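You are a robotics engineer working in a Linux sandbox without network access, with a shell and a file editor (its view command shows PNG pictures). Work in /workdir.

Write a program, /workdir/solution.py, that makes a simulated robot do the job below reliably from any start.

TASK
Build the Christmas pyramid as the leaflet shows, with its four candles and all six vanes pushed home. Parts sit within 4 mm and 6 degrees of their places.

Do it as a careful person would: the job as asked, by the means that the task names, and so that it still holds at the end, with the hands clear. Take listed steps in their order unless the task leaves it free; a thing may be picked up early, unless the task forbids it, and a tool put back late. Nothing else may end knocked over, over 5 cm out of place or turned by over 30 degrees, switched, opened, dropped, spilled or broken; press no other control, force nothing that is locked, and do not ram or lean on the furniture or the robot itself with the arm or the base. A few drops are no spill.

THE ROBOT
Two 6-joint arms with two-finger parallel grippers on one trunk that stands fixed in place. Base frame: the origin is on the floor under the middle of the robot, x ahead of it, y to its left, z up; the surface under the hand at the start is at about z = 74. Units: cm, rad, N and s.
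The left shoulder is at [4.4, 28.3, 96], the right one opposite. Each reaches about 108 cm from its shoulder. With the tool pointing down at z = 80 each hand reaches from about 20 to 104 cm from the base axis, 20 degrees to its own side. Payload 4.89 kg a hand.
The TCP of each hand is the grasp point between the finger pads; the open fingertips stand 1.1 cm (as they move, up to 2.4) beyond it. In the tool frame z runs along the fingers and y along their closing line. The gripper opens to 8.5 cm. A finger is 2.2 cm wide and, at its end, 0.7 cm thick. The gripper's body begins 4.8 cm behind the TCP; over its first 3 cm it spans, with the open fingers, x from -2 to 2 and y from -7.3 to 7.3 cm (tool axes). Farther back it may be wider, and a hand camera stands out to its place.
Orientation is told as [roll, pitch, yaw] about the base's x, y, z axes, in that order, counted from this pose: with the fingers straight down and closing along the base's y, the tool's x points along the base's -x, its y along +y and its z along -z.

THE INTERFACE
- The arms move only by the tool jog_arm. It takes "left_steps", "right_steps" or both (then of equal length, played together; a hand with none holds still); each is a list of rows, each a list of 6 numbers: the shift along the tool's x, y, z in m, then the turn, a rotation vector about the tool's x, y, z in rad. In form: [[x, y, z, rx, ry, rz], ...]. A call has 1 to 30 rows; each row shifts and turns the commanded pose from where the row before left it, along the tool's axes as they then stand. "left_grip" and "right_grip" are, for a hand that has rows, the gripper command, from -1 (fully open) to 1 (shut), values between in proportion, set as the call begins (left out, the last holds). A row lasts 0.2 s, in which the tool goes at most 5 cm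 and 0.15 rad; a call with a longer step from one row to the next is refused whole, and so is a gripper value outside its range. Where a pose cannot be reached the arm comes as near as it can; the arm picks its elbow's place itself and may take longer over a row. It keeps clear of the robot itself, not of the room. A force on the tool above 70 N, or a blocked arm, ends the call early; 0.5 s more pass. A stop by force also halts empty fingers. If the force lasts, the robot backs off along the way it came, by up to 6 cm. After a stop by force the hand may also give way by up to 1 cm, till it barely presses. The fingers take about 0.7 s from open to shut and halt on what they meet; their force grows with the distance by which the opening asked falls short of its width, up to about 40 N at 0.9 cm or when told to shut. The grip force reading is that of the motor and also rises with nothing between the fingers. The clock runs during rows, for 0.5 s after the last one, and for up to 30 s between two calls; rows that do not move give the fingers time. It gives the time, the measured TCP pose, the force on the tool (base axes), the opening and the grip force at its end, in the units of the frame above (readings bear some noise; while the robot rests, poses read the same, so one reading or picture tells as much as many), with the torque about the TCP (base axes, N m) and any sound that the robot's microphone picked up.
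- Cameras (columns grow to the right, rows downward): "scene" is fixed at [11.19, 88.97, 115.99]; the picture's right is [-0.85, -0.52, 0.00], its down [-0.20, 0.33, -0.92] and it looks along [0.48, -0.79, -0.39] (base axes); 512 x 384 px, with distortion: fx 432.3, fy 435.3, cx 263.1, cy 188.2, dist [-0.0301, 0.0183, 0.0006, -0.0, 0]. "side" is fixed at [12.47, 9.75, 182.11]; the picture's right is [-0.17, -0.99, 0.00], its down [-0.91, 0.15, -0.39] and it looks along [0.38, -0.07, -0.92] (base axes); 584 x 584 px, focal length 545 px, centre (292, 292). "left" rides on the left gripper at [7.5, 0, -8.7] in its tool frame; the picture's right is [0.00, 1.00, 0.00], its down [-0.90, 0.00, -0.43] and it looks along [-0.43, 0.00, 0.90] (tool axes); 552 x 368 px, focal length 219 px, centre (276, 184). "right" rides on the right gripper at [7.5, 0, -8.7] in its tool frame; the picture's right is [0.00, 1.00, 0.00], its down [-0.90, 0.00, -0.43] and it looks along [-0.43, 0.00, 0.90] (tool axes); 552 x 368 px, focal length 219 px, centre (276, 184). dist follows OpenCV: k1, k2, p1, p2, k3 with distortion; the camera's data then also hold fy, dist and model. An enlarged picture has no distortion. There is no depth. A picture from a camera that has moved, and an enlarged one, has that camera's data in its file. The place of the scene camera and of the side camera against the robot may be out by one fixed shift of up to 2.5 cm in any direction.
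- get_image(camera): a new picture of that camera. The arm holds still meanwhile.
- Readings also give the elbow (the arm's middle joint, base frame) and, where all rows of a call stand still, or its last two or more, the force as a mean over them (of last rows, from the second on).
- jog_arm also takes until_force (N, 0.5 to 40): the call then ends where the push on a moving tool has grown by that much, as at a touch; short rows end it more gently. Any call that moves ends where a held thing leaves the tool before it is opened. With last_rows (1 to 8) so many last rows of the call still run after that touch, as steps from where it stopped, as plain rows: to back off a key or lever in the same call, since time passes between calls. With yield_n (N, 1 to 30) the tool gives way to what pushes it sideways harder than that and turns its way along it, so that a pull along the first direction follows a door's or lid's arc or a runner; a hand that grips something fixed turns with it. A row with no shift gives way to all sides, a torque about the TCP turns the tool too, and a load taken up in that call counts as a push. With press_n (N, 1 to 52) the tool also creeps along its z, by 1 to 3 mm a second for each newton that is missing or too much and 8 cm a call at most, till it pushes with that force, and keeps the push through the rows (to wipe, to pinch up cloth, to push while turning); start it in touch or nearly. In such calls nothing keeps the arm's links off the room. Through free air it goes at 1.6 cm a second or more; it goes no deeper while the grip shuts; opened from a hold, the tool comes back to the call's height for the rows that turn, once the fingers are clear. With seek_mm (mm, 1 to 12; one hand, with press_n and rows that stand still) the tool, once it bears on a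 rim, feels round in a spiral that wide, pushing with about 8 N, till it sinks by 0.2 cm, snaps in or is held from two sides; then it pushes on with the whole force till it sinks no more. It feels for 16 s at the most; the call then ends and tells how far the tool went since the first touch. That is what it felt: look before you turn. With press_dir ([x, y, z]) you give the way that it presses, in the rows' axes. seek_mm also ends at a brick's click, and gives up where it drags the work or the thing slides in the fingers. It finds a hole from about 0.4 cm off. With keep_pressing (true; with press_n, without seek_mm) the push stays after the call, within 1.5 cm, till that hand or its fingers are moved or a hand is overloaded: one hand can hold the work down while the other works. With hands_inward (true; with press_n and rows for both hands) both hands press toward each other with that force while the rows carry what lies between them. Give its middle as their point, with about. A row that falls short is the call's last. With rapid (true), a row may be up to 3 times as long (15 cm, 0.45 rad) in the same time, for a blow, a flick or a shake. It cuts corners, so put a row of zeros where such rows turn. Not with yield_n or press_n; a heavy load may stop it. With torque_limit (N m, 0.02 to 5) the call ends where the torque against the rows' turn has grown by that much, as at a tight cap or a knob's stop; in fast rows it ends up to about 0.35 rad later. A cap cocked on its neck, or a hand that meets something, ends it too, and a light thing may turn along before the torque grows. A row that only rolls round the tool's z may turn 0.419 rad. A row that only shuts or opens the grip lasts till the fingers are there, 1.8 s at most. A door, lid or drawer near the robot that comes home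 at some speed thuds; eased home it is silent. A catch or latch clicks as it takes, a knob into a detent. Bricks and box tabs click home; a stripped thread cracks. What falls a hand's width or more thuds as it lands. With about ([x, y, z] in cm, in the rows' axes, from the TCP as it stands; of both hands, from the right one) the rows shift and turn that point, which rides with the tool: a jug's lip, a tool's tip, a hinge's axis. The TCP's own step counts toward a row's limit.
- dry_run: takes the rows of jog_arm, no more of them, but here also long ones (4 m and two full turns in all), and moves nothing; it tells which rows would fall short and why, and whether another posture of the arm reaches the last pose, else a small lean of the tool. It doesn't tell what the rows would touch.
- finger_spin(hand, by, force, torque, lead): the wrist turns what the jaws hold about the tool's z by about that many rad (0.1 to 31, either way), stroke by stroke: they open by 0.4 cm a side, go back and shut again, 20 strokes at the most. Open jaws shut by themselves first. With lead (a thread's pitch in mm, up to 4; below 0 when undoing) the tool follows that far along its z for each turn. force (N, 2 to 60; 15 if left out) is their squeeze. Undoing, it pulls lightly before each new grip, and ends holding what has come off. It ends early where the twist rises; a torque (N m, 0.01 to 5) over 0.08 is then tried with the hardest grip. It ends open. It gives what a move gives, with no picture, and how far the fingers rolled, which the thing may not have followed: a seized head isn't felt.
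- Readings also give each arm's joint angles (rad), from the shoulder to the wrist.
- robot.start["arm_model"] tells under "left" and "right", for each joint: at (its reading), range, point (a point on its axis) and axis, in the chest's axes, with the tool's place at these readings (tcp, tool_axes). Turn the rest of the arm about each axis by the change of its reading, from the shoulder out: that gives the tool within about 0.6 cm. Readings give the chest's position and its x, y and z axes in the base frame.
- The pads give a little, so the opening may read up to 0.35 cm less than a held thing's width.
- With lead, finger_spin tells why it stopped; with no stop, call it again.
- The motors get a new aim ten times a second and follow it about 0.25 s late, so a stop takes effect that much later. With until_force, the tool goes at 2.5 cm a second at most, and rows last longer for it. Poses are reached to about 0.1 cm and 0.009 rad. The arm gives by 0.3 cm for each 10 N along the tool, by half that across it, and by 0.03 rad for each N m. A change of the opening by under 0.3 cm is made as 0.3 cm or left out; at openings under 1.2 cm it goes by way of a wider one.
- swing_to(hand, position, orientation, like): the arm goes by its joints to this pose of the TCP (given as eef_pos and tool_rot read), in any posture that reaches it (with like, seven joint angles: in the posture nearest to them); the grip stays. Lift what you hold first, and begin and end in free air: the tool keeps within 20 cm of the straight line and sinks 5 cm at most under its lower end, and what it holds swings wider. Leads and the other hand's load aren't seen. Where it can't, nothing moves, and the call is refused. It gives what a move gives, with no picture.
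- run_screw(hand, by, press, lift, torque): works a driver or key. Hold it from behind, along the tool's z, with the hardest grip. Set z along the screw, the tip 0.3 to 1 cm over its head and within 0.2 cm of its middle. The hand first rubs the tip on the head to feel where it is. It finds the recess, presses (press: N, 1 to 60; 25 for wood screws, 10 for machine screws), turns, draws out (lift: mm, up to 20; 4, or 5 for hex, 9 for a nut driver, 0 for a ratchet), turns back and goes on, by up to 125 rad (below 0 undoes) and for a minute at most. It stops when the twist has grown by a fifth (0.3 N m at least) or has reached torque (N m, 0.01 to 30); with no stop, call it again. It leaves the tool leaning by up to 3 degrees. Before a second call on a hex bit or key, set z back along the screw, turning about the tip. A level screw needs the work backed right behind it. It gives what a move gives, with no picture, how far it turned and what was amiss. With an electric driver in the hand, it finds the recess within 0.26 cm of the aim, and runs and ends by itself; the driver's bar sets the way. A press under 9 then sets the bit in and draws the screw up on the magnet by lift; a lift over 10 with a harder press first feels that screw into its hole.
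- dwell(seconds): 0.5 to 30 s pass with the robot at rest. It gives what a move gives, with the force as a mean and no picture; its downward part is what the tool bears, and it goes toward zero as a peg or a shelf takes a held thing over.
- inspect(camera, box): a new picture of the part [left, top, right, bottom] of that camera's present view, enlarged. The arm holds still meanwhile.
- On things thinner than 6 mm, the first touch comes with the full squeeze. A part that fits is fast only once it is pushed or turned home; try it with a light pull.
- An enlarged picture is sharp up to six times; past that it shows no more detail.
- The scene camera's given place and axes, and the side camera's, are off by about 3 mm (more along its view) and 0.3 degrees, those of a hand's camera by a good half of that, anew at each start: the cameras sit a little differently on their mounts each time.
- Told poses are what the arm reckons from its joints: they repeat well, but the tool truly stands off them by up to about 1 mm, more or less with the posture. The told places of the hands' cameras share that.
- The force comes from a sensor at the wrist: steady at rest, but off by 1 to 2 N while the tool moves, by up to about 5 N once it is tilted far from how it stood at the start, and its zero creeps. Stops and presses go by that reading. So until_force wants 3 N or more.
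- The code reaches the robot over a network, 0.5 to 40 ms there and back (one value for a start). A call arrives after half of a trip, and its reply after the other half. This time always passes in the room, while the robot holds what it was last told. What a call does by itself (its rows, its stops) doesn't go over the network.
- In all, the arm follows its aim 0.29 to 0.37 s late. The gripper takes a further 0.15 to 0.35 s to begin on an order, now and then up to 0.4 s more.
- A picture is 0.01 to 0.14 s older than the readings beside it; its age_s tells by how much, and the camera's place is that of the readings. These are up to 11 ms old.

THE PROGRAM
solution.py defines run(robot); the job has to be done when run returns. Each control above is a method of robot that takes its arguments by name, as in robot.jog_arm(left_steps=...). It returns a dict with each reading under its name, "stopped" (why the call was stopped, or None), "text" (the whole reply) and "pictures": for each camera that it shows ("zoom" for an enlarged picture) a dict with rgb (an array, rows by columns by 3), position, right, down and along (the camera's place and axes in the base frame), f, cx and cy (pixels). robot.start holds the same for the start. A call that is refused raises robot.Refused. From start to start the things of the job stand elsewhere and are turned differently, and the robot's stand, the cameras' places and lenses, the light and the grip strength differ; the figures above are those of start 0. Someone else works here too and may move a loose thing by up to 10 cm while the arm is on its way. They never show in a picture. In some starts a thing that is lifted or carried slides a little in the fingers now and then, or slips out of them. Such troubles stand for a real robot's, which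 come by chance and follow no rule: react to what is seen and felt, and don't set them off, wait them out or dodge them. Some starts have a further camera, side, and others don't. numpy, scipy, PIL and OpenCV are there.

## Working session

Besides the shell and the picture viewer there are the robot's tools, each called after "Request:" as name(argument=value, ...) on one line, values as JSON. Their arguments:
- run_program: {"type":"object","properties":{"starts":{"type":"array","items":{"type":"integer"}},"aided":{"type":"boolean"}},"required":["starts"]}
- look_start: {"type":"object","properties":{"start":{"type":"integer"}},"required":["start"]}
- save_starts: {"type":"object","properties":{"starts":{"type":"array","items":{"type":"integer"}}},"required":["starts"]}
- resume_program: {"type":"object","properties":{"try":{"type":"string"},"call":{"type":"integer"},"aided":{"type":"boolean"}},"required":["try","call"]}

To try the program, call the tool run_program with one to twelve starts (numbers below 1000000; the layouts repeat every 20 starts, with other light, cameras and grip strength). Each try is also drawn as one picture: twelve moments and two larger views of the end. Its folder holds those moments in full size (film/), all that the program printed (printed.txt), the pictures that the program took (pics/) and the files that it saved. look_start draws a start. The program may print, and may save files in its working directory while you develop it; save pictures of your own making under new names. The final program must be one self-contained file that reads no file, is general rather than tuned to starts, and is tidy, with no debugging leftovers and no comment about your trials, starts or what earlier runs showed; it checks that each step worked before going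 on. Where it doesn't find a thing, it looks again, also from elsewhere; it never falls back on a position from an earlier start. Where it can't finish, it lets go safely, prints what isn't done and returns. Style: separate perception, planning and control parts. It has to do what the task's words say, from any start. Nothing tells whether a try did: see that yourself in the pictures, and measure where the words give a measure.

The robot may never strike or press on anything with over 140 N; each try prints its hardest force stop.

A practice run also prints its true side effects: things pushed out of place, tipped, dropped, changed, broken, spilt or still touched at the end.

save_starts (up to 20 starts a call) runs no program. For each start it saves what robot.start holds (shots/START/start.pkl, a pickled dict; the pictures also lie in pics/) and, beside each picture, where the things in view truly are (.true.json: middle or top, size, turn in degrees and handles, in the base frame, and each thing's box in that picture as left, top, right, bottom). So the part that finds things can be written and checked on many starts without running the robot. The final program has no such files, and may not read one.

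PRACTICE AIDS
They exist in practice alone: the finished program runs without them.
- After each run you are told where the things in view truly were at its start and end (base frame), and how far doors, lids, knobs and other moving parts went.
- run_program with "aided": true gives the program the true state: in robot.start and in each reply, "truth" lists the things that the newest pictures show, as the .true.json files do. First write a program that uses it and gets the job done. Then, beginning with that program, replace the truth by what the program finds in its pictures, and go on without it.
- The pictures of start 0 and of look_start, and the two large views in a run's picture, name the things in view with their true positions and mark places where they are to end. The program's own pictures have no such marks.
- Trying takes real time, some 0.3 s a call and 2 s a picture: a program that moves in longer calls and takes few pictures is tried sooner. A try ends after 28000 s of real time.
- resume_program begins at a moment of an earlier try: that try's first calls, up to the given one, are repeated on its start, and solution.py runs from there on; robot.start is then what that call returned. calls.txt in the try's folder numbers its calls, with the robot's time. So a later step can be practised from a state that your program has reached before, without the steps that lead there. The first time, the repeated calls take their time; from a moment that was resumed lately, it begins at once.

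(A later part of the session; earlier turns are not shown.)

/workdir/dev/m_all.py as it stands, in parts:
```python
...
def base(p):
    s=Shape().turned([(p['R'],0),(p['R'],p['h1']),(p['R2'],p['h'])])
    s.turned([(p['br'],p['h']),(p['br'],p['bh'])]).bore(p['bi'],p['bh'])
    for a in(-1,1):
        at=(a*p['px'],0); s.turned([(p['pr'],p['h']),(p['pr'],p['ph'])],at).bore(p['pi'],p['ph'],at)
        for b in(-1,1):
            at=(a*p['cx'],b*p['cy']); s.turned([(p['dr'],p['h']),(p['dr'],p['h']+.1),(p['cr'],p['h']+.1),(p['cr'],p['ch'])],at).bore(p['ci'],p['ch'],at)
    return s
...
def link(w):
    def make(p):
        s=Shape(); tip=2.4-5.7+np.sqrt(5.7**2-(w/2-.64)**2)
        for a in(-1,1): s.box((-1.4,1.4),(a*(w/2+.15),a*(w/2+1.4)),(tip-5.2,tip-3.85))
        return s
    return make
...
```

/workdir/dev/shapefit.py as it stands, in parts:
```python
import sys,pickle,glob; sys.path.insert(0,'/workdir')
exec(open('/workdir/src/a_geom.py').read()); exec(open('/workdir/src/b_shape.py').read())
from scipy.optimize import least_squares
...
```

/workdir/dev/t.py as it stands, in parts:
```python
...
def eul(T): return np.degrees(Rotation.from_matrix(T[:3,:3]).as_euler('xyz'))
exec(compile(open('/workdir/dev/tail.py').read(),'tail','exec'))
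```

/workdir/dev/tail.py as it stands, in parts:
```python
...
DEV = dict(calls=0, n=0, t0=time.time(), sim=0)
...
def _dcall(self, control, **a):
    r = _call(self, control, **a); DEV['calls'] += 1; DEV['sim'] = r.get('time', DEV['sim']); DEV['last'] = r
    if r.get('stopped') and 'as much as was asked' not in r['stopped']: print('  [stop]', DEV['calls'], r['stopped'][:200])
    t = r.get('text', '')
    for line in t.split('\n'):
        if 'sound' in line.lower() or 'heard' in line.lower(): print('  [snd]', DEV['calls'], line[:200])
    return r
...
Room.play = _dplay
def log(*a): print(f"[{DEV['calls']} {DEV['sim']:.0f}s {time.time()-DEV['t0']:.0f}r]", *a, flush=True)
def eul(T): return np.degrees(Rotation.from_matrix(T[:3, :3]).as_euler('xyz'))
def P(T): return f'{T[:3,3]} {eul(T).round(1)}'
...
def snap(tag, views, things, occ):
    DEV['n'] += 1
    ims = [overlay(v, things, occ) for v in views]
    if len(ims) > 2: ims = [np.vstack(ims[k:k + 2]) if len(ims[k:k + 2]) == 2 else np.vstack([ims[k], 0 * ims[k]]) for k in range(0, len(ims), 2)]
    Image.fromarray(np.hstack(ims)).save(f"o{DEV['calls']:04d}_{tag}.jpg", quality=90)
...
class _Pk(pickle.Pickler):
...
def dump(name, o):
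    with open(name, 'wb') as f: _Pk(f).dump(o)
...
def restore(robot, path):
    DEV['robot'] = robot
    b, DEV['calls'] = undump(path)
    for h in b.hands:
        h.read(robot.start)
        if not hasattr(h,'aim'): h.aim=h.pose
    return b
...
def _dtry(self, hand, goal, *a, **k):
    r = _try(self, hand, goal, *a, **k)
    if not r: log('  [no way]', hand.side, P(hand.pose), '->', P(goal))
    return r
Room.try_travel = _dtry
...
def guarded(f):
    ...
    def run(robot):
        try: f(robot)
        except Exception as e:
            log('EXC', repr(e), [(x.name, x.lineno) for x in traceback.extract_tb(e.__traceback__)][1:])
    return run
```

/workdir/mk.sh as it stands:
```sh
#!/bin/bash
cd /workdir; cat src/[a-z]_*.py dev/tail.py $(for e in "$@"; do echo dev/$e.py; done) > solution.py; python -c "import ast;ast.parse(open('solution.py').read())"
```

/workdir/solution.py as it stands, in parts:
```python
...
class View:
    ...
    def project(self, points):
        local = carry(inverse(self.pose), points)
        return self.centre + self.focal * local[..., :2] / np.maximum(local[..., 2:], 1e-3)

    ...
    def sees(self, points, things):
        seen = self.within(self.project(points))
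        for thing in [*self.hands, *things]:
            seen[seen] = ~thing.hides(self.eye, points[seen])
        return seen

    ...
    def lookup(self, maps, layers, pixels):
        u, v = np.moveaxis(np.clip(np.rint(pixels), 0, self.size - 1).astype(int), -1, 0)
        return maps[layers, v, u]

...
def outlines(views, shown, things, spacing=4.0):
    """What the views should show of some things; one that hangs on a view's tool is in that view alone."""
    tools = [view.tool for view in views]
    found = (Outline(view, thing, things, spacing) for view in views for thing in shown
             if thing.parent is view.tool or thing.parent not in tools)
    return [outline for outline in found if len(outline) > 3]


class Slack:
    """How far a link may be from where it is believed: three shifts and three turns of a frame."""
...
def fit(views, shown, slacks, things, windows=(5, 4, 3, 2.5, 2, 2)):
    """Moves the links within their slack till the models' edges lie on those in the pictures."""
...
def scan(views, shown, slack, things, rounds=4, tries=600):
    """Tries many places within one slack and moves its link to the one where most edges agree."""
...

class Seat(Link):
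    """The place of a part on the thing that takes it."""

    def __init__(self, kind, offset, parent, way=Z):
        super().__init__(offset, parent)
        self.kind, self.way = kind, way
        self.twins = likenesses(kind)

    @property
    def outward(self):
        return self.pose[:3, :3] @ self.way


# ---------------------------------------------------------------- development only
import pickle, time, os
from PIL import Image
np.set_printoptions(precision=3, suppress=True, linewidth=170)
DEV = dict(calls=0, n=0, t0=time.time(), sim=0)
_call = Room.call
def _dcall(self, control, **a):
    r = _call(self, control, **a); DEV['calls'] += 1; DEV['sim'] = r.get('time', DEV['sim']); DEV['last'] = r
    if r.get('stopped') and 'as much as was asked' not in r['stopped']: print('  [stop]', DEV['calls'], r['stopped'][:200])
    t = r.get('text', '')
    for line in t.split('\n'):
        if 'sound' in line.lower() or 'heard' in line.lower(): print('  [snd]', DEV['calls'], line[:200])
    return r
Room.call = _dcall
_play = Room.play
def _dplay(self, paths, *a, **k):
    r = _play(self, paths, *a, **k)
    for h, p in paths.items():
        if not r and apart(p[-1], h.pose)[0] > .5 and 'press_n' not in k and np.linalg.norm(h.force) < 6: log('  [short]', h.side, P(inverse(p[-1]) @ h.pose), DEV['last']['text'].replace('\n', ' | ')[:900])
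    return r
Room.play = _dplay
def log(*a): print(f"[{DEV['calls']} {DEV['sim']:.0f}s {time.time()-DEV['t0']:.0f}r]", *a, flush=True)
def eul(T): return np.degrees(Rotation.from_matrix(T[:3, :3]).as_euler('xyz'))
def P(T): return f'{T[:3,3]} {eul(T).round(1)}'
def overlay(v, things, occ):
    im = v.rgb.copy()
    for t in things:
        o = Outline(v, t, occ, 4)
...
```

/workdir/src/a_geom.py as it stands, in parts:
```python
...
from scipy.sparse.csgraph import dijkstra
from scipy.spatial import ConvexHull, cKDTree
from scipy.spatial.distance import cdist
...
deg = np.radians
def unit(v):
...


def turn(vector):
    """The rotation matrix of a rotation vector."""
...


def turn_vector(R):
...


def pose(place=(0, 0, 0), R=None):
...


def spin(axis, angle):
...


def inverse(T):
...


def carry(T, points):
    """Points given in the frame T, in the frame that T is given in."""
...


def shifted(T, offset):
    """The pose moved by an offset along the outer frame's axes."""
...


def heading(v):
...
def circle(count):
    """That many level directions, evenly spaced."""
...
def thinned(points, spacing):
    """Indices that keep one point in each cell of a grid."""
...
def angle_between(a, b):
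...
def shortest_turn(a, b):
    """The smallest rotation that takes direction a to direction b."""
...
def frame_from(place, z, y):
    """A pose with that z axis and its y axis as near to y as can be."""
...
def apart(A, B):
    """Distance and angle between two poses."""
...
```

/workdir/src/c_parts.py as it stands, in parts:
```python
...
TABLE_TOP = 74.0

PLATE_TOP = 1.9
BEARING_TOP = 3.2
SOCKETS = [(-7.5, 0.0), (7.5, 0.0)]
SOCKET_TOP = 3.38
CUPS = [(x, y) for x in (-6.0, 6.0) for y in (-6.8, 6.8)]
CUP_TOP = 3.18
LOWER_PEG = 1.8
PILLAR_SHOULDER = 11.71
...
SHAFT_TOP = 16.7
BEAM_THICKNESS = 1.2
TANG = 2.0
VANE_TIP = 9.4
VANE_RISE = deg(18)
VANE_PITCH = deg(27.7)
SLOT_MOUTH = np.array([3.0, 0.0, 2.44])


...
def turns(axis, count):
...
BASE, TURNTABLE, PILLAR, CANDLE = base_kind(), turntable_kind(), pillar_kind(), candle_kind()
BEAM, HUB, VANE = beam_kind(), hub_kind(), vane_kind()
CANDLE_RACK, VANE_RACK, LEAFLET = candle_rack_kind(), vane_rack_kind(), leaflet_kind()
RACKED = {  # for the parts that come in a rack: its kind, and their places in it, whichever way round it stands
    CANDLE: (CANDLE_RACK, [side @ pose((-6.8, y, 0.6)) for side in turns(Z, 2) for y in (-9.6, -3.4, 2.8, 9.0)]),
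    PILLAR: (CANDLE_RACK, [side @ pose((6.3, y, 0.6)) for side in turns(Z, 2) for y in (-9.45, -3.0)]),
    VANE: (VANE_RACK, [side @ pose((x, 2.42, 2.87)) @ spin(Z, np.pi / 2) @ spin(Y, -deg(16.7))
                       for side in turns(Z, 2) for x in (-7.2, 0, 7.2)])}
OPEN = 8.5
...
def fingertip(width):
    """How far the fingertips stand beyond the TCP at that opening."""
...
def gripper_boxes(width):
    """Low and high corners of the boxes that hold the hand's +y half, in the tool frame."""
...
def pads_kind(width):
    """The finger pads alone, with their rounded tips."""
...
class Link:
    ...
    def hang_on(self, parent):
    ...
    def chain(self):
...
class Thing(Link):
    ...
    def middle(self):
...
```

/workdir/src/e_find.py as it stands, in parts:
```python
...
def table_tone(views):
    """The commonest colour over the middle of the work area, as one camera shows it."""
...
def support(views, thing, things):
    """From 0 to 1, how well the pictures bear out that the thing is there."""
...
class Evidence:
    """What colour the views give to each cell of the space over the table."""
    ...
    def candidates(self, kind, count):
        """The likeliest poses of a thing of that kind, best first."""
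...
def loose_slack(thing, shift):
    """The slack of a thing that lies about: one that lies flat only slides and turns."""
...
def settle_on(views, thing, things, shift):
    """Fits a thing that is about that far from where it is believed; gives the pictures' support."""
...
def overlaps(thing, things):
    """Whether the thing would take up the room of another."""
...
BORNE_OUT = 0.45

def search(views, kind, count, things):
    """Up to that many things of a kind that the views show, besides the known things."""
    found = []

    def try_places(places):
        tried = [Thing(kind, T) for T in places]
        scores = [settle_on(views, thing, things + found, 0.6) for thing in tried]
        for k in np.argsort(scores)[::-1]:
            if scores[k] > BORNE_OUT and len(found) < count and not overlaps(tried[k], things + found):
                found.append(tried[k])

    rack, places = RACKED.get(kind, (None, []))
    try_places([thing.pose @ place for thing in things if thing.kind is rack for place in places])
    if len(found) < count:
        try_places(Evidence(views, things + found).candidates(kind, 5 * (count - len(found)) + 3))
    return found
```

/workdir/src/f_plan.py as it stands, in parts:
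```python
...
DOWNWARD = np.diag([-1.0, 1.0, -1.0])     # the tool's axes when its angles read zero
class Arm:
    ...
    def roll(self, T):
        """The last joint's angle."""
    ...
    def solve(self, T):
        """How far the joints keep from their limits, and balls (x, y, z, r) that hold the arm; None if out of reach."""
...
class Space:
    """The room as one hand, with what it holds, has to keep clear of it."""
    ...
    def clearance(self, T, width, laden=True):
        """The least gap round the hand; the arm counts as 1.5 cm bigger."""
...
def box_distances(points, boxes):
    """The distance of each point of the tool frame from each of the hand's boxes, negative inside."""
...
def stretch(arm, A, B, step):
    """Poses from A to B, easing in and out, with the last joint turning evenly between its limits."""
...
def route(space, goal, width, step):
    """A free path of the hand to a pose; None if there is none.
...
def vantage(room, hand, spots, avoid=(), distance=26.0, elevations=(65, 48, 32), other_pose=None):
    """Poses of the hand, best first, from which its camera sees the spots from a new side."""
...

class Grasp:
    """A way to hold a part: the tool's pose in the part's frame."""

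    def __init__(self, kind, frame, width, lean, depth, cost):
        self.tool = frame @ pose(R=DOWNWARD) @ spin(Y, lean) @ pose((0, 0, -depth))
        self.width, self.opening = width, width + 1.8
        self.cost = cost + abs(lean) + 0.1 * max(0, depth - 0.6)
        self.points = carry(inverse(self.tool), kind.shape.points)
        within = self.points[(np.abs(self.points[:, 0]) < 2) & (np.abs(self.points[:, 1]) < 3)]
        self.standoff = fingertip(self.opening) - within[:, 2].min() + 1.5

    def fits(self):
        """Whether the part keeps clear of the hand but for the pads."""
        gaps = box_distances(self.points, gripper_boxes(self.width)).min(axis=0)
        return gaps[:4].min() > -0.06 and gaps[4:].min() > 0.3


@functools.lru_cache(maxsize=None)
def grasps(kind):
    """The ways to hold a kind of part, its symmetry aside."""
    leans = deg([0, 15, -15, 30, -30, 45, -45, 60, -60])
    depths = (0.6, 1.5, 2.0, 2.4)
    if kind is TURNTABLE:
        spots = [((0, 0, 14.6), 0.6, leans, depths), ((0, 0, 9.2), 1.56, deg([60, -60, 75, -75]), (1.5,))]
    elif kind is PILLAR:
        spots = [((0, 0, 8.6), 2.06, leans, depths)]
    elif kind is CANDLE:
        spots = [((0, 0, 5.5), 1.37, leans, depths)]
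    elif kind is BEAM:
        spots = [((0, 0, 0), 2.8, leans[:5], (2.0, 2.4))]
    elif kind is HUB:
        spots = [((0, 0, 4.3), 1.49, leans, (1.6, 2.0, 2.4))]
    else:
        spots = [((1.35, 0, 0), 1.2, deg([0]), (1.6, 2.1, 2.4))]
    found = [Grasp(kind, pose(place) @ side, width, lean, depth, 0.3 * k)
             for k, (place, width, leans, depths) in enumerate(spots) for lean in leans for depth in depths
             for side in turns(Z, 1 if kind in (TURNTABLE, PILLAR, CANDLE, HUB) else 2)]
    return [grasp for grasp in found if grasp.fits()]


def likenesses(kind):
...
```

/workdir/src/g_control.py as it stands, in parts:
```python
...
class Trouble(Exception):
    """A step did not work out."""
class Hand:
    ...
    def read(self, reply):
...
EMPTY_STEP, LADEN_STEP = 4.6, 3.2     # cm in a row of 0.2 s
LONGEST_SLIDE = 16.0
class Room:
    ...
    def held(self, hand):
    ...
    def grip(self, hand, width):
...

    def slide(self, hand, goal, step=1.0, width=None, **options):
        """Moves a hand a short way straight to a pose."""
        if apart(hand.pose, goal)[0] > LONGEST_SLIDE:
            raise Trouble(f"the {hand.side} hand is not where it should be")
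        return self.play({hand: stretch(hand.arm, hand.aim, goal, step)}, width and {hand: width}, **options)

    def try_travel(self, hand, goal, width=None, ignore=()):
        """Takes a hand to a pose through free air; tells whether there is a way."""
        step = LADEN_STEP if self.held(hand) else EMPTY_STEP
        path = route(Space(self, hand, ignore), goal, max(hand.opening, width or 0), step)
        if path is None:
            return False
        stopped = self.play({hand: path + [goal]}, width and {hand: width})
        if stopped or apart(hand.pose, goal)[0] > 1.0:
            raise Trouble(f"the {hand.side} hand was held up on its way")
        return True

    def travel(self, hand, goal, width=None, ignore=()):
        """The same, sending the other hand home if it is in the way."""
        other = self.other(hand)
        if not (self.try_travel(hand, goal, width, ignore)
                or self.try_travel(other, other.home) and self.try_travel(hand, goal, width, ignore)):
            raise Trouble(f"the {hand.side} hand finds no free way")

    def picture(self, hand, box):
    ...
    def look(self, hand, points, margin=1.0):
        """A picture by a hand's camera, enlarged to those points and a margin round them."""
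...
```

```bash
cd /workdir; python - <<'E'
s=open('src/c_parts.py').read()
s=s.replace('''PLATE_TOP = 1.9
''','''PLATE_TOP = 1.9
SEAT_FLOOR = 1.82
''')
s=s.replace('''BEAM_THICKNESS = 1.2
''','''BEAM_THICKNESS = 1.2
HUB_BORE = 2.32
''')
s=s.replace('''SLOT_MOUTH = np.array([3.0, 0.0, 2.44])
''','''SLOT = pose((3.0, 0.0, 2.44)) @ spin(Y, -VANE_RISE)   # a slot's mouth on the hub; x points out of it
''')
s+='''

class Seat(Link):
    """The place of a part in the pyramid; a part that sits there hangs on it."""

    def __init__(self, kind, offset, parent, depth, hosts=(), aside=0.0, press=2.5, play=(0.03, 0.008)):
        super().__init__(offset, parent)
        self.kind, self.part, self.nominal = kind, None, offset
        self.depth = depth      # how far out the part has to be to come free
        self.hosts = hosts      # the seats of the parts that take this one, if it isn't the base that does
        self.aside = aside      # how far aside the part has to be for the hand's camera to see past it
        self.press = press      # the push that shows it to be home
        self.play = play        # how far it may shift and tilt once it is there
        self.way = X if kind is VANE else Z

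    @property
    def outward(self):
        return self.pose[:3, :3] @ self.way

    @property
    def mouth(self):
        return self.pose[:3, 3] + (0 if self.kind is VANE else self.depth) * self.outward

    def reset(self):
        """Back to the drawing, but for the turn about its axis."""
        turned = inverse(self.nominal) @ self.offset
        self.offset = self.nominal @ spin(Z, heading(turned[:3, 0]) if self.kind is HUB else 0)

    def take(self, part):
        self.part, part.parent, part.offset = part, self, np.eye(4)


def leaflet(base):
    """The seats in the order in which the leaflet fills them; opposite vanes follow each other, for balance."""
    turntable = Seat(TURNTABLE, pose((0, 0, SEAT_FLOOR)), base, BEARING_TOP - SEAT_FLOOR, play=(0.05, 0.015))
    pillars = [Seat(PILLAR, pose((*at, SEAT_FLOOR)), base, SOCKET_TOP - SEAT_FLOOR) for at in SOCKETS]
    candles = [Seat(CANDLE, pose((*at, SEAT_FLOOR)), base, CUP_TOP - SEAT_FLOOR, press=8.0) for at in CUPS]
    beam = Seat(BEAM, pose((0, 0, SEAT_FLOOR + PILLAR_SHOULDER + BEAM_THICKNESS / 2)), base,
                SHAFT_TOP - PILLAR_SHOULDER, [turntable, *pillars], aside=3.5)
    hub = Seat(HUB, pose((0, 0, SHAFT_TOP - HUB_BORE)), turntable, HUB_BORE, [turntable, beam], aside=5.5,
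               play=(0.1, 0.025))
    vanes = [Seat(VANE, HUB.twins[k] @ SLOT, hub, TANG, [hub], press=1.0, play=(0.05, 0.04)) for k in (0, 3, 1, 4, 2, 5)]
    return [turntable, *pillars, *candles, beam, hub, *vanes]
'''
open('src/c_parts.py','w').write(s)

s=open('src/e_find.py').read()
a=s.index('def search(')
s=s[:a]+'''def search(views, kind, count, things, hints=()):
    """Up to that many things of a kind that the views show, besides the known things."""
    found = []

    def try_places(places):
        tried = [Thing(kind, T) for T in places]
        scores = [settle_on(views, thing, things + found, 0.6) for thing in tried]
        for k in np.argsort(scores)[::-1]:
            if scores[k] > BORNE_OUT and len(found) < count and not overlaps(tried[k], things + found):
                found.append(tried[k])

    rack, places = RACKED.get(kind, (None, []))
    try_places([thing.pose @ place for thing in things if thing.kind is rack for place in places])
    if len(found) < count:
        try_places([*hints, *Evidence(views, things + found).candidates(kind, 5 * (count - len(found)) + 3)])
    return found


# ======================================================================================
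# Perception: measuring from close by
# ======================================================================================

def best_fit(views, thing, things, slacks):
    """Fits a thing within the narrowest of some slacks, unless a wider one explains the pictures better."""
    best = (-1.0, None)
    for slack in slacks:
        thing.offset = slack.start
        scan(views, [thing], slack, things)
        fit(views, [thing], [slack], things)
        borne = support(views, thing, things)
        if borne > best[0] + 0.04:
            best = (borne, thing.offset)
    thing.offset = best[1]
    return best[0]


def locate(views, thing, things):
    """Measures where a loose thing lies; gives the pictures' support."""
    return best_fit(views, thing, things, [loose_slack(thing, shift) for shift in (0.25, 0.7, 1.6)])


def grip_slack(part, scale=1.0):
    """The slack of a held part, which can only slide and turn between the pads."""
    return Slack(part, (0.25 * scale, 0.04, 0.25 * scale), (0.015, 0.05 * scale, 0.015),
                 part.parent.pose @ pose((0, 0, 1)))


def seat_slack(seat):
    shift, tilt = seat.play
    return Slack(seat, shift, (tilt, tilt, 0.05 if seat.kind is HUB else 0))


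def base_slack(base):
    return Slack(base, (0.15, 0.15, 0.1), (0.002, 0.002, 0.01))


def set_flat(thing):
    thing.offset = pose((*thing.offset[:2, 3], TABLE_TOP)) @ spin(Z, heading(thing.offset[:3, 0]))


def turn_to_slots(views, hub, things):
    """Turns the hub's seat till its open slots lie on the dark spots of the pictures."""
    inside = [(0, y, z) for y in (-0.3, 0, 0.3) for z in (-0.15, 0, 0.15)]
    beside = [(0, y, z) for y in (-0.68, 0.68) for z in (-0.15, 0, 0.15)]
    start, others = hub.offset, [thing for thing in things if thing is not hub.part]
    angles, contrasts = deg(np.arange(-30, 30, 1.5)), []
    for angle in angles:
        hub.offset, contrast = start @ spin(Z, angle), 0.0
        for view, twin in itertools.product(views, HUB.twins):
            mouth = hub.pose @ twin @ SLOT
            points = carry(mouth, inside + beside)
            if unit(view.eye - mouth[:3, 3]) @ mouth[:3, 0] > 0.35:
                seen = view.sees(points, others)
                if seen[:9].all() and seen[9:].any():
                    light = view.lookup(view.lab[None, ..., 0], 0, view.project(points))
                    contrast += max(0.0, light[9:][seen[9:]].min() - light[:9].mean())
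        contrasts.append(contrast)
    hub.offset = start @ spin(Z, angles[np.argmax(contrasts)] if max(contrasts) > 3 else 0)


def measure_seat(views, seat, base, things, part):
    """Fits the things that make up a seat, and a part in or near it, to the own and the other hand's view."""
    hosts = [host.part for host in seat.hosts]
    slacks = [seat_slack(host) for host in seat.hosts]
    if seat.kind is VANE:
        turn_to_slots(views, seat.parent, things)
        slacks = [seat_slack(seat.parent)]
    else:
        hosts, slacks = [base, *hosts], [base_slack(base), *slacks]
    sway = Slack(views[1].tool, 0.1, 0.002)
    loose = Slack(part, 0.15, 0.04) if part.parent is seat else grip_slack(part)
    scan(views[:1], hosts, slacks[0], things)
    scan(views[1:], hosts, sway, things)
    for slack in slacks[1:]:
        scan(views, [slack.link.part], slack, things)
    scan(views, [part], loose, things)
    fit(views, hosts + [part], [*slacks, sway, loose], things, (8, 6, 4, 3, 2.5, 2, 2, 2))
    return support(views, hosts[0], things), support(views, part, things)


def misfit(seat):
    """How far the seated part stands out of its seat, how far beside it, and its tilt."""
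    offset = seat.part.offset
    out = offset[:3, 3] @ seat.way
    tilt = angle_between(offset[:3, :3] @ seat.way, seat.way)
    return out, np.linalg.norm(offset[:3, 3] - out * seat.way), tilt


def is_home(seat):
    out, beside, tilt = misfit(seat)
    return out < (0.17 if seat.kind is VANE else 0.28) and beside < 0.35 and tilt < deg(5.5)
'''
open('src/e_find.py','w').write(s)

s=open('src/f_plan.py').read()
a=s.index('class Grasp:')
s=s[:a]+'''class Grasp:
    """A way to hold a part: the tool's pose in the part's frame."""

    def __init__(self, kind, tool, width, cost=0.0):
        self.tool, self.width, self.cost = tool, width, cost
        self.opening = width + 1.8
        self.points = carry(inverse(tool), kind.shape.points)
        within = self.points[(np.abs(self.points[:, 0]) < 2) & (np.abs(self.points[:, 1]) < 3)]
        self.standoff = fingertip(self.opening) - within[:, 2].min(initial=2.0) + 1.5

    def fits(self):
        """Whether the part keeps clear of the hand but for the pads."""
        gaps = box_distances(self.points, gripper_boxes(self.width)).min(axis=0)
        return gaps[:4].min() > -0.06 and gaps[4:].min() > 0.3


@functools.lru_cache(maxsize=None)
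def grasps(kind):
    """The ways to hold a kind of part, best first, its symmetry aside."""
    leans, depths = (0, 15, -15, 30, -30, 45, -45, 60, -60), (0.6, 1.5, 2.0, 2.4)
    spots = {   # where, how wide, how the tool may lean and how far the TCP may stay back
        TURNTABLE: [((0, 0, 14.6), 0.6, leans, depths), ((0, 0, 9.2), 1.56, (60, -60, 75, -75), (1.5,))],
        PILLAR: [((0, 0, 8.6), 2.06, leans, depths)],
        CANDLE: [((0, 0, 5.5), 1.37, leans, depths)],
        BEAM: [((0, 0, 0), 2.8, leans[:5], (2.0, 2.4))],
        HUB: [((0, 0, 4.3), 1.49, leans, (1.6, 2.0, 2.4))],
        VANE: [((1.35, 0, 0), 1.2, (0,), (2.0, 2.4))]}[kind]
    found = [Grasp(kind, pose(place, DOWNWARD) @ spin(Z, side) @ spin(Y, deg(lean)) @ pose((0, 0, -depth)), width,
                   0.3 * rank + deg(abs(lean)) + 0.1 * depth + (0.6 if kind is VANE and not side else 0))
             for rank, (place, width, leans, depths) in enumerate(spots) for lean in leans for depth in depths
             for side in ((0, np.pi) if kind is VANE else (0,))]
    return sorted((grasp for grasp in found if grasp.fits()), key=lambda grasp: grasp.cost)


def likenesses(kind):
    """The moves that leave a part alike to the fingers and to its seat."""
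    return turns(Z, 24) if kind.round or kind is HUB else kind.twins


def best_pose(space, frames, grasp, width, approach):
    """Of the part's frames, the one at which the hand has most room and ease, after its cost."""
    hand, best = space.hand, (np.inf, None)
    for frame in frames:
        T = frame @ grasp.tool
        lean = angle_between(T[:3, 2], -Z)
        solved = lean < deg(66) and hand.arm.solve(T)
        if not solved:
            continue
        cost = lean ** 2 + 0.05 * abs(hand.arm.roll(T)) + 2 * max(0, 0.3 - solved[0])
        if cost >= best[0]:
            continue
        gap = min(space.clearance(T @ pose((0, 0, -share * grasp.standoff)), width, laden=False) for share in (0, 0.5, 1))
        if gap > 0.06:
            gap = min(gap, *(space.clearance(shifted(T, share * approach), width, laden=False) for share in (0.5, 1)))
        cost += 0.5 * max(0, 1 - gap / 1.5) + max(0, 1 - gap / 0.3)
        if gap > 0.06 and cost < best[0]:
            best = (cost, frame)
    return best


HOVER = 1.3     # the gap between a part and its seat while they are measured


def best_end(space, seat, grasp):
    """The best of the ways round in which a held part can sit in its seat, after its cost."""
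    frames = [seat.pose @ twin for twin in likenesses(seat.kind)]
    return best_pose(space, frames, grasp, grasp.width + 1.2, (seat.depth + HOVER) * seat.outward)


def way_out(part, seat):
    """The move that frees a part from a hole that it may stand in."""
    axis = part.pose[:3, :3] @ seat.way
    axis *= np.sign(axis[2])
    racked = axis[2] > np.sin(deg(8)) and part.pose[2, 3] > TABLE_TOP + 2 if part.kind is VANE else axis[2] > 0.98
    return (axis if racked else Z) * max(2.8, seat.depth + 0.8)


def choose(room, parts, seat):
    """The hand, the part, the grasp and the part's frame by which the seat is filled most easily."""
    best, ends = (np.inf,), {}
    pairs = [(np.linalg.norm(part.middle - hand.home[:3, 3]) / 40, hand, part) for hand in room.hands for part in parts]
    for distance, hand, part in sorted(pairs, key=lambda pair: pair[0]):
        space = Space(room, hand, [part], room.other(hand).home)
        start = frame_from(part.pose[:3, 3], part.pose[:3, 2], np.cross(Z, part.pose[:3, 2] + 1e-3 * X))
        frames = [(start if part.kind.round or part.kind is HUB else part.pose) @ twin for twin in likenesses(part.kind)]
        for grasp in grasps(part.kind):
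            if distance + grasp.cost >= best[0]:
                break
            cost, frame = best_pose(space, frames, grasp, grasp.opening, way_out(part, seat))
            if distance + grasp.cost + cost < best[0]:
                if (hand, grasp) not in ends:
                    ends[hand, grasp] = best_end(space, seat, grasp)[0]
                cost += distance + grasp.cost + ends[hand, grasp]
                if cost < best[0]:
                    best = (cost, hand, part, grasp, frame)
    return best[1:]


def resting_poses(room, hand, area):
    """Poses of a hand at which what it holds touches a free spot of the table, as upright as can be."""
    part, space = room.held(hand), Space(room, hand, other_pose=room.other(hand).home)
    spots = [np.array([x, y, TABLE_TOP]) for x in range(26, 80, 4) for y in range(-48, 60, 4)]
    spots = [spot for spot in spots if area.find_simplex(spot[:2]) >= 0]
    room_at = np.minimum(space.tree.query(spots)[0] - part.kind.radius, 7)
    spots = [spots[k] for k in np.argsort(np.linalg.norm(spots - hand.pose[:3, 3], axis=1) / 15 - room_at)[:12]]
    up = max((part.pose[:3, :3] @ twin[:3, :3] @ part.kind.rests[0] for twin in part.kind.twins), key=lambda v: v[2])
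    for share, spot, twin in itertools.product((1, 0.8, 0.6, 0), spots, turns(Z, 8)):
        T = twin @ pose(R=turn(share * turn_vector(shortest_turn(up, Z))) @ hand.pose[:3, :3])
        points = carry(T @ part.offset, part.kind.shape.points)
        T = shifted(T, spot - (*points[:, :2].mean(axis=0), points[:, 2].min()))
        if (angle_between(T[:3, 2], -Z) < deg(62) and space.clearance(T, part.grasp.opening, laden=False) > 0.1
                and space.clearance(shifted(T, 3 * Z), hand.opening) > 1.5):
            yield T
'''
open('src/f_plan.py','w').write(s)

s=open('src/g_control.py').read()
s=s.replace('''    def slide(self, hand, goal, step=1.0, width=None, **options):
        """Moves a hand a short way straight to a pose."""
        if apart(hand.pose, goal)[0] > LONGEST_SLIDE:
            raise Trouble(f"the {hand.side} hand is not where it should be")
        return self.play({hand: stretch(hand.arm, hand.aim, goal, step)}, width and {hand: width}, **options)

    def try_travel(self, hand, goal, width=None, ignore=()):
        """Takes a hand to a pose through free air; tells whether there is a way."""
        step = LADEN_STEP if self.held(hand) else EMPTY_STEP
        path = route(Space(self, hand, ignore), goal, max(hand.opening, width or 0), step)
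        if path is None:
            return False
        stopped = self.play({hand: path + [goal]}, width and {hand: width})
        if stopped or apart(hand.pose, goal)[0] > 1.0:
            raise Trouble(f"the {hand.side} hand was held up on its way")
        return True

    def travel(self, hand, goal, width=None, ignore=()):
        """The same, sending the other hand home if it is in the way."""
        other = self.other(hand)
        if not (self.try_travel(hand, goal, width, ignore)
                or self.try_travel(other, other.home) and self.try_travel(hand, goal, width, ignore)):
            raise Trouble(f"the {hand.side} hand finds no free way")
''','''    def check_hold(self, hand):
        part = self.held(hand)
        if part and abs(hand.width - part.grasp.width + 0.05) > 0.35 and hand.width < part.grasp.width:
            self.things.remove(part)
            raise Trouble(f"the {part.kind.name} slipped out of the fingers")

    def slide(self, hand, goal, step=1.0, **options):
        """Moves a hand a short way straight to a pose and rests it there; gives the reason if it stopped early."""
        if apart(hand.pose, goal)[0] > LONGEST_SLIDE:
            raise Trouble(f"the {hand.side} hand is not where it should be")
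        stopped = self.play({hand: stretch(hand.arm, hand.aim, goal, step) + [goal] * 3}, **options)
        self.check_hold(hand)
        return stopped

    def try_travel(self, hand, goal, width=None, **options):
        """Takes a hand to a pose through free air; tells whether there is a way."""
        if apart(hand.pose, goal)[0] < 0.2 and apart(hand.pose, goal)[1] < 0.02 and not width:
            return True
        step = 0.5 if options else LADEN_STEP if self.held(hand) else EMPTY_STEP
        path = route(Space(self, hand), goal, max(hand.opening, width or 0), step)
        if path is None:
            return False
        stopped = self.play({hand: path + [goal]}, width and {hand: width}, **options)
        self.check_hold(hand)
        if stopped or apart(hand.pose, goal)[0] > 1.0:
            raise Trouble(f"the {hand.side} hand was held up on its way")
        return True

    def travel(self, hand, goals, width=None, **options):
        """Takes a hand to the first of some poses that it can get to, sending the other one home if need be."""
        other = self.other(hand)
        for goal in goals:
            if self.try_travel(hand, goal, width, **options):
                return goal
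            if (apart(other.pose, other.home)[0] > 2 and self.try_travel(other, other.home)
                    and self.try_travel(hand, goal, width, **options)):
                return goal
        raise Trouble(f"the {hand.side} hand finds no free way")
''')
s=s.replace("abs(hand.width - part.grasp.width + 0.05) > 0.35 and hand.width < part.grasp.width","hand.width < max(0.3, part.grasp.width - 0.8)")
open('src/g_control.py','w').write(s)
s=open('src/a_geom.py').read()
s=s.replace("import ConvexHull, cKDTree","import ConvexHull, Delaunay, cKDTree")
open('src/a_geom.py','w').write(s)
E
cat > src/h_job.py <<'E'


# ======================================================================================
# Control: keeping track of the things
# ======================================================================================

STOCK = [(BASE, 1), (CANDLE_RACK, 1), (VANE_RACK, 1), (LEAFLET, 1), (TURNTABLE, 1), (VANE, 6), (BEAM, 1),
         (CANDLE, 4), (PILLAR, 2), (HUB, 1)]
LOOKOUTS = [    # rounds of places for the left hand, mirrored for the right one: x, y, z, pitch and yaw
    [(38, 42, 113, 3, 0), (48, 18, 113, -20, 0)],
    [(62, 44, 111, -10, 10), (30, 17, 113, 10, 0)],
    [(32, 50, 111, 0, -35), (64, 17, 112, -10, 15)]]


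class Workshop(Room):
    """The room with the pyramid in it, and the ways to find out how things stand."""

    def __init__(self, robot):
        super().__init__(robot)
        self.base = Thing(BASE, np.eye(4))
        self.seats = leaflet(self.base)
        self.area = None    # the part of the table over which things have been seen

    def loose(self, kind):
        return [thing for thing in self.things if thing.kind is kind and thing.parent is None]

    def pyramid(self):
        return [thing for thing in self.things if self.base in thing.chain()]

    def missing(self):
        return [kind for kind, count in STOCK if sum(thing.kind is kind for thing in self.things) < count]

    def calibrate(self):
        """Finds how each camera sits on its hand, from the finger pads at three openings."""
        views, pads = {hand: [] for hand in self.hands}, {hand: [] for hand in self.hands}
        for width in (1.5, 5.0, OPEN):
            self.play({hand: [hand.aim] for hand in self.hands}, {hand: width for hand in self.hands})
            for hand in self.hands:
                view = self.picture(hand, (156, 180, 396, 340))
                view.hands = []
                views[hand].append(view)
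                pads[hand].append(Thing(pads_kind(hand.width), np.eye(4), view.tool))
        for hand in self.hands:
            slack = Slack(hand.mount, 0.17, 0.002)
            scan(views[hand], pads[hand], slack, [], tries=1500)
            fit(views[hand], pads[hand], [slack], [])

    def look_round(self, lookouts):
        views = []
        for (x, y, z, pitch, yaw), hand in itertools.product(lookouts, self.hands):
            side = hand.arm.mirror[1]
            goal = pose((x, y * side, z), turn(Z * deg(yaw) * side) @ turn(Y * deg(pitch)) @ DOWNWARD)
            if self.try_travel(hand, goal, None if self.held(hand) else OPEN):
                views += [self.picture(hand, (left, 0, left + 369, 246)) for left in (0, 183)]
        return views

    def get_ready(self):
        """Raises the hands over everything, and gets to know the cameras and the table."""
        self.play({hand: stretch(hand.arm, hand.aim, shifted(hand.aim, Z * (hand.home - hand.aim)[2, 3]), EMPTY_STEP)
                   for hand in self.hands})
        views = self.look_round(LOOKOUTS[0])
        self.calibrate()
        for hand in self.hands:
            hand.mount.table_tone = table_tone([view for view in views if view.mount is hand.mount])
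        self.take_stock(views)
        spots = [thing.middle[:2] + 4 * way[:2] for thing in self.things for way in circle(6)]
        self.area = Delaunay([hand.home[:2, 3] for hand in self.hands] + spots)

    def take_stock(self, views=None):
        """Brings what is known of the things up to date, looking from more places while any is missing."""
        views = views or self.look_round(LOOKOUTS[0])
        self.recognise(views)
        for lookouts in LOOKOUTS[1:]:
            if self.missing():
                views += self.look_round(lookouts)
                self.recognise(views)

    def recognise(self, views):
        earlier = [thing for thing in self.things if thing.parent is None]
        self.things = [self.held(hand) for hand in self.hands if self.held(hand)]
        for kind, count in STOCK:
            wanted = count - sum(thing.kind is kind for thing in self.things)
            hints = [thing.pose for thing in earlier if thing.kind is kind]
            found = search(views, kind, wanted, self.things, hints) if wanted else []
            if kind is not BASE:
                self.things += found
            elif found:
                self.recognise_pyramid(views, found[0].pose)

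    def recognise_pyramid(self, views, T):
        """Takes the base to be at that pose, and keeps the parts that the views still show on it."""
        self.base.place(min((T @ twin for twin in BASE.twins), key=lambda T: apart(T, self.base.pose)[1]))
        set_flat(self.base)
        filled = [seat for seat in self.seats if seat.part]
        self.things += [self.base] + [seat.part for seat in filled]
        for seat in filled:
            seat.reset()
            if seat.kind is HUB:
                self.find_rotor(views, seat)
            borne = best_fit(views, seat.part, self.things, [Slack(seat.part, 0.15, 0.04)])
            shown = sum(map(len, outlines(views, [seat.part], self.things)))
            seat.take(seat.part)
            if borne < 0.25 and shown > 60:
                self.things.remove(seat.part)
                seat.part = None

    def find_rotor(self, views, hub):
        """Finds how far the hub has turned with its vanes."""
        vanes = [seat.part for seat in self.seats if seat.parent is hub and seat.part]
        start, best = hub.offset, (0.0, hub.offset)
        for twin in turns(Z, 60) if vanes else []:
            hub.offset = start @ twin
            borne = sum(support(views, vane, vanes) for vane in vanes)
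            if borne > 1.05 * best[0]:
                best = (borne, hub.offset)
        hub.offset = best[1]

    def spots(self, seat, part):
        """A few points on the part and on its seat, round about where the two meet."""
        reach = {TURNTABLE: 9.5, BEAM: 9.0, HUB: 4.5}.get(seat.kind, 3.2)
        end = carry(part.pose, -TANG * X if seat.kind is VANE else np.zeros(3))
        hosts = np.vstack([thing.points for thing in [host.part for host in seat.hosts] or [self.base]])
        near = [points[np.linalg.norm(points - centre, axis=1) < reach]
                for points, centre in ((part.points, end), (hosts, seat.mouth))]
        return np.vstack([points[thinned(points, 0.4 * reach)] for points in near])

    def two_views(self, hand, spots):
        """Pictures of some spots by a hand's own camera and, from another side, by the other hand's."""
        helper, eye = self.other(hand), (hand.pose @ hand.mount.offset)[:3, 3]
        if not any(self.try_travel(helper, T, None if T is helper.pose else OPEN)
                   for T in vantage(self, helper, spots, [eye])[:8]):
            raise Trouble("the other hand finds no place to look from")
        return [self.look(hand, spots), self.look(helper, spots)]

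    def measure(self, hand, seat, part):
        """Measures a part against its seat; tells whether the pictures show the part."""
        views = self.two_views(hand, self.spots(seat, part))
        set_flat(self.base)
        for host in seat.hosts:
            host.reset()
        seat_borne, part_borne = measure_seat(views, seat, self.base, self.things, part)
        if seat_borne < BORNE_OUT:
            raise Trouble(f"the seat of the {seat.kind.name} is not where it was")
        return part_borne > BORNE_OUT


# ======================================================================================
# Control: the job
# ======================================================================================

SETBACKS = 12
TOUCH = 4.0     # the push that ends a careful move


class Builder(Workshop):
    def pick(self, seat):
        """Takes up a part for the seat; gives the hand that holds it."""
        choice = choose(self, self.loose(seat.kind), seat)
        if not choice:
            raise Trouble(f"there is no {seat.kind.name} that a hand can take to its place")
        hand, part, grasp, frame = choice
        part.place(frame)
        over = frame @ grasp.tool @ pose((0, 0, -grasp.standoff))
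        self.travel(hand, [over @ pose(aside) for aside in ((0, 7, -5), (0, -7, -5), (-6, 0, -4), (0, 0, -4))],
                    grasp.opening)
        views = [self.look(hand, part.points, 2.5)]
        if locate(views, part, self.things) > BORNE_OUT:
            self.travel(hand, [self.grasp_pose(part, frame, grasp) @ pose((0, 0, -grasp.standoff))])
            views.append(self.look(hand, part.points, 1.5))
        if locate(views, part, self.things) < BORNE_OUT or support(views[-1:], part, self.things) < BORNE_OUT:
            raise Trouble(f"the {part.kind.name} is not where it was")
        goal = self.grasp_pose(part, frame, grasp)
        over = goal @ pose((0, 0, -grasp.standoff))
        self.slide(hand, over @ pose((0, 0, 0.5)))
        met = self.slide(hand, goal, 0.5, until_force=2 * TOUCH)
        if not met:
            self.grip(hand, 0)
        if met or abs(hand.width - grasp.width + 0.05) > 0.3:
            self.grip(hand, max(hand.width, grasp.opening))
            self.slide(hand, over)
            raise Trouble(f"the fingers missed the {part.kind.name}")
        lift = way_out(part, seat)
        part.parent, part.offset, part.grasp = hand.link, inverse(grasp.tool), grasp
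        self.slide(hand, shifted(hand.pose, lift), 0.6)
        return hand

    @staticmethod
    def grasp_pose(part, frame, grasp):
        """The tool's pose for a grasp that was planned with the part at another frame."""
        if part.kind.round or part.kind is HUB:
            part.place(frame_from(part.pose[:3, 3], part.pose[:3, 2], frame[:3, 1]))
        return part.pose @ grasp.tool

    def offer(self, hand, seat):
        """Brings the held part before its seat and measures the two; gives the way round that it is to sit."""
        part = self.held(hand)
        twin = self.way_round(hand, seat)
        lift = 5 * Z + 2 * seat.outward
        self.travel(hand, [shifted(T, share * lift) for share in (1, 0.4) for T in self.hovers(hand, seat, twin)])
        view = self.look(hand, np.vstack([part.points, self.base.points]))
        in_hand = best_fit([view], part, self.things, [grip_slack(part, scale) for scale in (1, 3, 7)])
        set_flat(self.base)
        if locate([view], self.base, self.things) < BORNE_OUT:
            raise Trouble("the base is not where it was")
        if in_hand < BORNE_OUT:
            raise Trouble(f"the {part.kind.name} doesn't sit well in the fingers")
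        twin = self.way_round(hand, seat)
        for _ in range(3):
            self.travel(hand, self.hovers(hand, seat, twin), until_force=2 * TOUCH)
            if not self.measure(hand, seat, part):
                break
            gaps = np.array([apart(T, hand.pose) for T in self.hovers(hand, seat, twin)])
            if np.any(np.all(gaps < (0.8, deg(5)), axis=1)):
                return twin
        raise Trouble(f"the {part.kind.name} can't be lined up with its seat")

    def way_round(self, hand, seat):
        part = self.held(hand)
        part.grasp = Grasp(part.kind, inverse(part.offset), part.grasp.width)
        frame = best_end(Space(self, hand, other_pose=self.other(hand).home), seat, part.grasp)[1]
        if frame is None:
            self.lay_down(hand)
            raise Trouble(f"the {part.kind.name} needs another grip")
        return inverse(seat.pose) @ frame

    def tool_at(self, hand, seat, twin, out):
        """The hand's pose with its part that far out of the seat; the beam's hole first follows the shaft."""
        offset = out * seat.outward
        if seat.kind is BEAM:
            top = carry(seat.hosts[0].pose, SHAFT_TOP * Z) - seat.pose[:3, 3]
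            offset += np.clip(out - LOWER_PEG - 0.7, 0, 1) * (top - (top @ seat.outward) * seat.outward)
        return shifted(seat.pose @ twin @ inverse(self.held(hand).offset), offset)

    def hovers(self, hand, seat, twin):
        T = self.tool_at(hand, seat, twin, seat.depth + HOVER)
        across = unit(T[:3, 1] * (1, 1, 0))
        return [shifted(T, side * seat.aside * across) for side in ((1, -1) if seat.aside else (1,))]

    def insert(self, hand, seat, twin, nudge):
        """Feeds the held part into its seat till it bears on the bottom; if it catches, draws it out again."""
        def feed(out, step):
            goal = self.tool_at(hand, seat, twin, out)
            return self.slide(hand, goal @ pose(nudge * np.clip(out - seat.depth + 1.6, 0, 1)), step, until_force=TOUCH)

        def push():
            return (hand.force - unloaded) @ seat.outward

        stations = [seat.depth - 0.45, seat.depth - 0.9, 0.45]
        if seat.kind is BEAM:
            stations[2:2] = [LOWER_PEG + 1.7, LOWER_PEG + 0.5, LOWER_PEG - 0.6]
        caught = feed(seat.depth + HOVER, 0.5) or feed(seat.depth + 0.4, 0.4)
        unloaded = hand.force
        for out in stations:
            caught = caught or feed(out, 0.2) or push() > (1.2 if seat.kind is VANE else 3.0)
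        out = 0.2
        while not caught and out > -0.75 and push() < seat.press:
            out -= 0.13
            self.slide(hand, self.tool_at(hand, seat, twin, out), 0.25)
        if caught:
            self.slide(hand, self.tool_at(hand, seat, twin, seat.depth + HOVER), 0.5)
        return not caught

    def let_go(self, hand):
        part = self.held(hand)
        part.hang_on(None)
        self.grip(hand, part.grasp.width + 1.2)
        self.slide(hand, hand.pose @ pose((0, 0, -part.grasp.standoff)), 1.0)
        return part

    def lay_down(self, hand):
        """Sets what a hand holds on a free spot of the table."""
        over = [shifted(T, 3 * Z) for T in itertools.islice(resting_poses(self, hand, self.area), 6)]
        self.slide(hand, shifted(self.travel(hand, over), -3.6 * Z), 0.25, until_force=TOUCH)
        self.let_go(hand)

    def confirm(self, hand, seat):
        """Checks that a seated part is home; if not, it counts as a loose one again."""
        part = seat.part
        if self.measure(hand, seat, part) and is_home(seat):
            seat.take(part)
            return
        part.hang_on(None)
        seat.part = None
        raise Trouble(f"the {part.kind.name} is not home")

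    def fill(self, seat):
        hand = next((hand for hand in self.hands if self.held(hand)), None)
        if hand and self.held(hand).kind is not seat.kind:
            self.lay_down(hand)
            raise Trouble(f"the {seat.kind.name} has to go in first")
        hand = hand or self.pick(seat)
        for nudge in NUDGES[seat.kind is VANE]:
            if self.insert(hand, seat, self.offer(hand, seat), np.array(nudge)):
                seat.take(self.let_go(hand))
                if seat.kind is HUB:
                    turn_to_slots(self.two_views(hand, self.spots(seat, seat.part)), seat, self.things)
                return self.confirm(hand, seat)
        raise Trouble(f"the {seat.kind.name} doesn't go into its seat")

    def build(self):
        """Fills the seats in their order; after a setback it takes stock anew and goes on."""
        self.get_ready()
        setbacks, unsure = 0, False
        while setbacks <= SETBACKS and not all(seat.part for seat in self.seats):
            try:
                if unsure or self.base not in self.things:
                    self.take_stock()
                if self.base not in self.things:
                    raise Trouble("the base is nowhere to be seen")
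                unsure = False
                self.fill(next(seat for seat in self.seats if not seat.part))
            except Trouble as trouble:
                print(f"Setback: {trouble}.")
                setbacks, unsure = setbacks + 1, True

    def withdraw(self):
        """Puts down what the hands still hold and takes them clear."""
        for hand in self.hands:
            try:
                if self.held(hand):
                    self.lay_down(hand)
                self.travel(hand, [hand.home, shifted(hand.pose, 12 * Z)])
            except Trouble as trouble:
                print(f"Not done: {trouble}.")


NUDGES = {False: [(0, 0, 0), (0, 0, 0), (0.1, 0, 0), (-0.1, 0, 0), (0, 0.1, 0), (0, -0.1, 0)],
          True: [(0, 0, 0), (0, 0, 0), (0, 0, -0.1), (0, 0, 0.1), (0, 0.1, 0), (0, -0.1, 0)]}


def run(robot):
    builder = Builder(robot)
    builder.build()
    builder.withdraw()
    empty = [seat.kind.name for seat in builder.seats if not seat.part]
    print(f"Not done: still to go in: {', '.join(empty)}." if empty else "The pyramid is built.")
E
python - <<'E'
s=open('/workdir/dev/tail.py').read()
s=s.replace('''def log(*a): print(f"[{DEV['calls']} {DEV['sim']:.0f}s {time.time()-DEV['t0']:.0f}r]", *a, flush=True)''','''def log(*a):
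    with open('log.txt', 'a') as f: print(f"[{DEV['calls']} {DEV['sim']:.0f}s]", *a, file=f)''')
s=s.replace("print('  [stop]', DEV['calls'], r['stopped'][:200])","log('  [stop]', r['stopped'][:200])").replace("print('  [snd]', DEV['calls'], line[:200])","log('  [snd]', line[:200])")
s=s.replace("    if not r: log('  [no way]', hand.side, P(hand.pose), '->', P(goal))\n","    if not r: DEV['noway'] = DEV.get('noway', 0) + 1; DEV['nw'] = (hand.side, P(hand.pose), '->', P(goal))\n")
s=s.replace("log('EXC', repr(e),","print('EXC', repr(e)); log('EXC', repr(e),")
open('/workdir/dev/tail.py','w').write(s)
E
cat > dev/full.py <<'E'
def wrap_(owner, name, after=None, before=None):
    f = getattr(owner, name) if owner else globals()[name]
    def g(*a, **k):
        c = before(*a, **k) if before else None
        r = f(*a, **k)
        if after: after(r, c, *a, **k)
        return r
    setattr(owner, name, g) if owner else globals().__setitem__(name, g)
def r2(x): return round(float(x), 2)
def D(T): return f'{T[:3,3].round(2)} {np.degrees(turn_vector(T[:3,:3])).round(1)}'
def _rec(r, c, b, views):
    log('stock', len(views), 'missing', [k.name for k in b.missing()], ' '.join(f'{t.kind.name}:{t.middle.round(1)}/{r2(support(views, t, b.things))}' for t in b.things if t.parent is None))
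    snap('survey', views, b.things, b.things); dump(f"k{DEV['calls']:04d}.pkl", (views, b.things))
wrap_(Workshop, 'recognise', _rec)
def _ch(r, c, b, parts, seat):
    if r: log('CHOOSE', seat.kind.name, r[0].side, r[1].middle.round(1), 'grasp', P(r[2].tool), 'cpu', r2(time.process_time() - c))
wrap_(None, 'choose', _ch, lambda *a: time.process_time())
def _bf(r, c, views, t, things, slacks):
    if len(slacks) > 1:
        log('  fit', t.kind.name, len(views), r2(r), D(inverse(c) @ t.offset))
        if r < .7 or len(views) > 1: snap('fit_' + t.kind.name, views, [t], things)
        if r < .7: dump(f"f{DEV['calls']:04d}.pkl", (views, things, t, c))
wrap_(None, 'best_fit', _bf, lambda views, t, *a: t.offset)
def _ms(r, c, views, seat, base, things, part):
    log('  meas', part.kind.name, 'sup', r2(r[0]), r2(r[1]), 'seat', D(inverse(c[0]) @ seat.pose), 'part', D(inverse(c[1]) @ part.offset), 'SEATED' if part.parent is seat else '')
    snap('meas_' + part.kind.name, views, [part] + ([h.part for h in seat.hosts] or [base]), things); dump(f"s{DEV['calls']:04d}.pkl", (views, things, seat, part, c))
wrap_(None, 'measure_seat', _ms, lambda views, seat, base, things, part: (seat.pose, part.offset))
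def _sl(r, c, b, hand, goal, *a, **k):
    if DEV.get('ins') and b.held(hand):
        seat, tr = DEV['ins']; tr.append((((b.held(hand).pose[:3, 3] - seat.pose[:3, 3]) @ seat.outward), hand.force @ seat.outward, '!' if r else ''))
wrap_(Room, 'slide', _sl)
def _in0(b, hand, seat, *a): DEV['ins'] = (seat, [])
def _in1(r, c, b, hand, seat, twin, nudge):
    tr = DEV.pop('ins')[1]; f0 = tr[min(1, len(tr) - 1)][1]
    log('  insert', 'OK' if r else 'CAUGHT', nudge, ' '.join(f'{o:.2f}:{f-f0:.1f}{s}' for o, f, s in tr[1:]))
wrap_(Builder, 'insert', _in1, _in0)
wrap_(Builder, 'lay_down', None, lambda *a: log('LAY DOWN'))
_fill = Builder.fill
def _dfill(b, seat):
    checkpoint(b, f"{DEV['calls']:04d}")
    try: _fill(b, seat)
    except Trouble as t:
        log('TROUBLE', t, DEV.get('nw') if 'way' in str(t) or 'place' in str(t) else ''); raise
Builder.fill = _dfill
def checkpoint(b, tag): dump(f'ck_{tag}.pkl', (b, DEV['calls']))
_run = run
@guarded
def run(robot):
    DEV['robot'] = robot
    if 'RESUME' in globals():
        b = restore(robot, RESUME); Builder.get_ready = lambda s: None; B = Builder; globals()['Builder'] = lambda r: b
        _Pk.persistent_id = (lambda f: lambda s, o: ('cls', 'Builder') if o is B else f(s, o))(_Pk.persistent_id)
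    _run(robot); log('END', 'cpu', r2(time.process_time()), 'real', r2(time.time() - DEV['t0']))
E
./mk.sh full; python -m pyflakes solution.py 2>/dev/null | head
```

```text
(no output)
```

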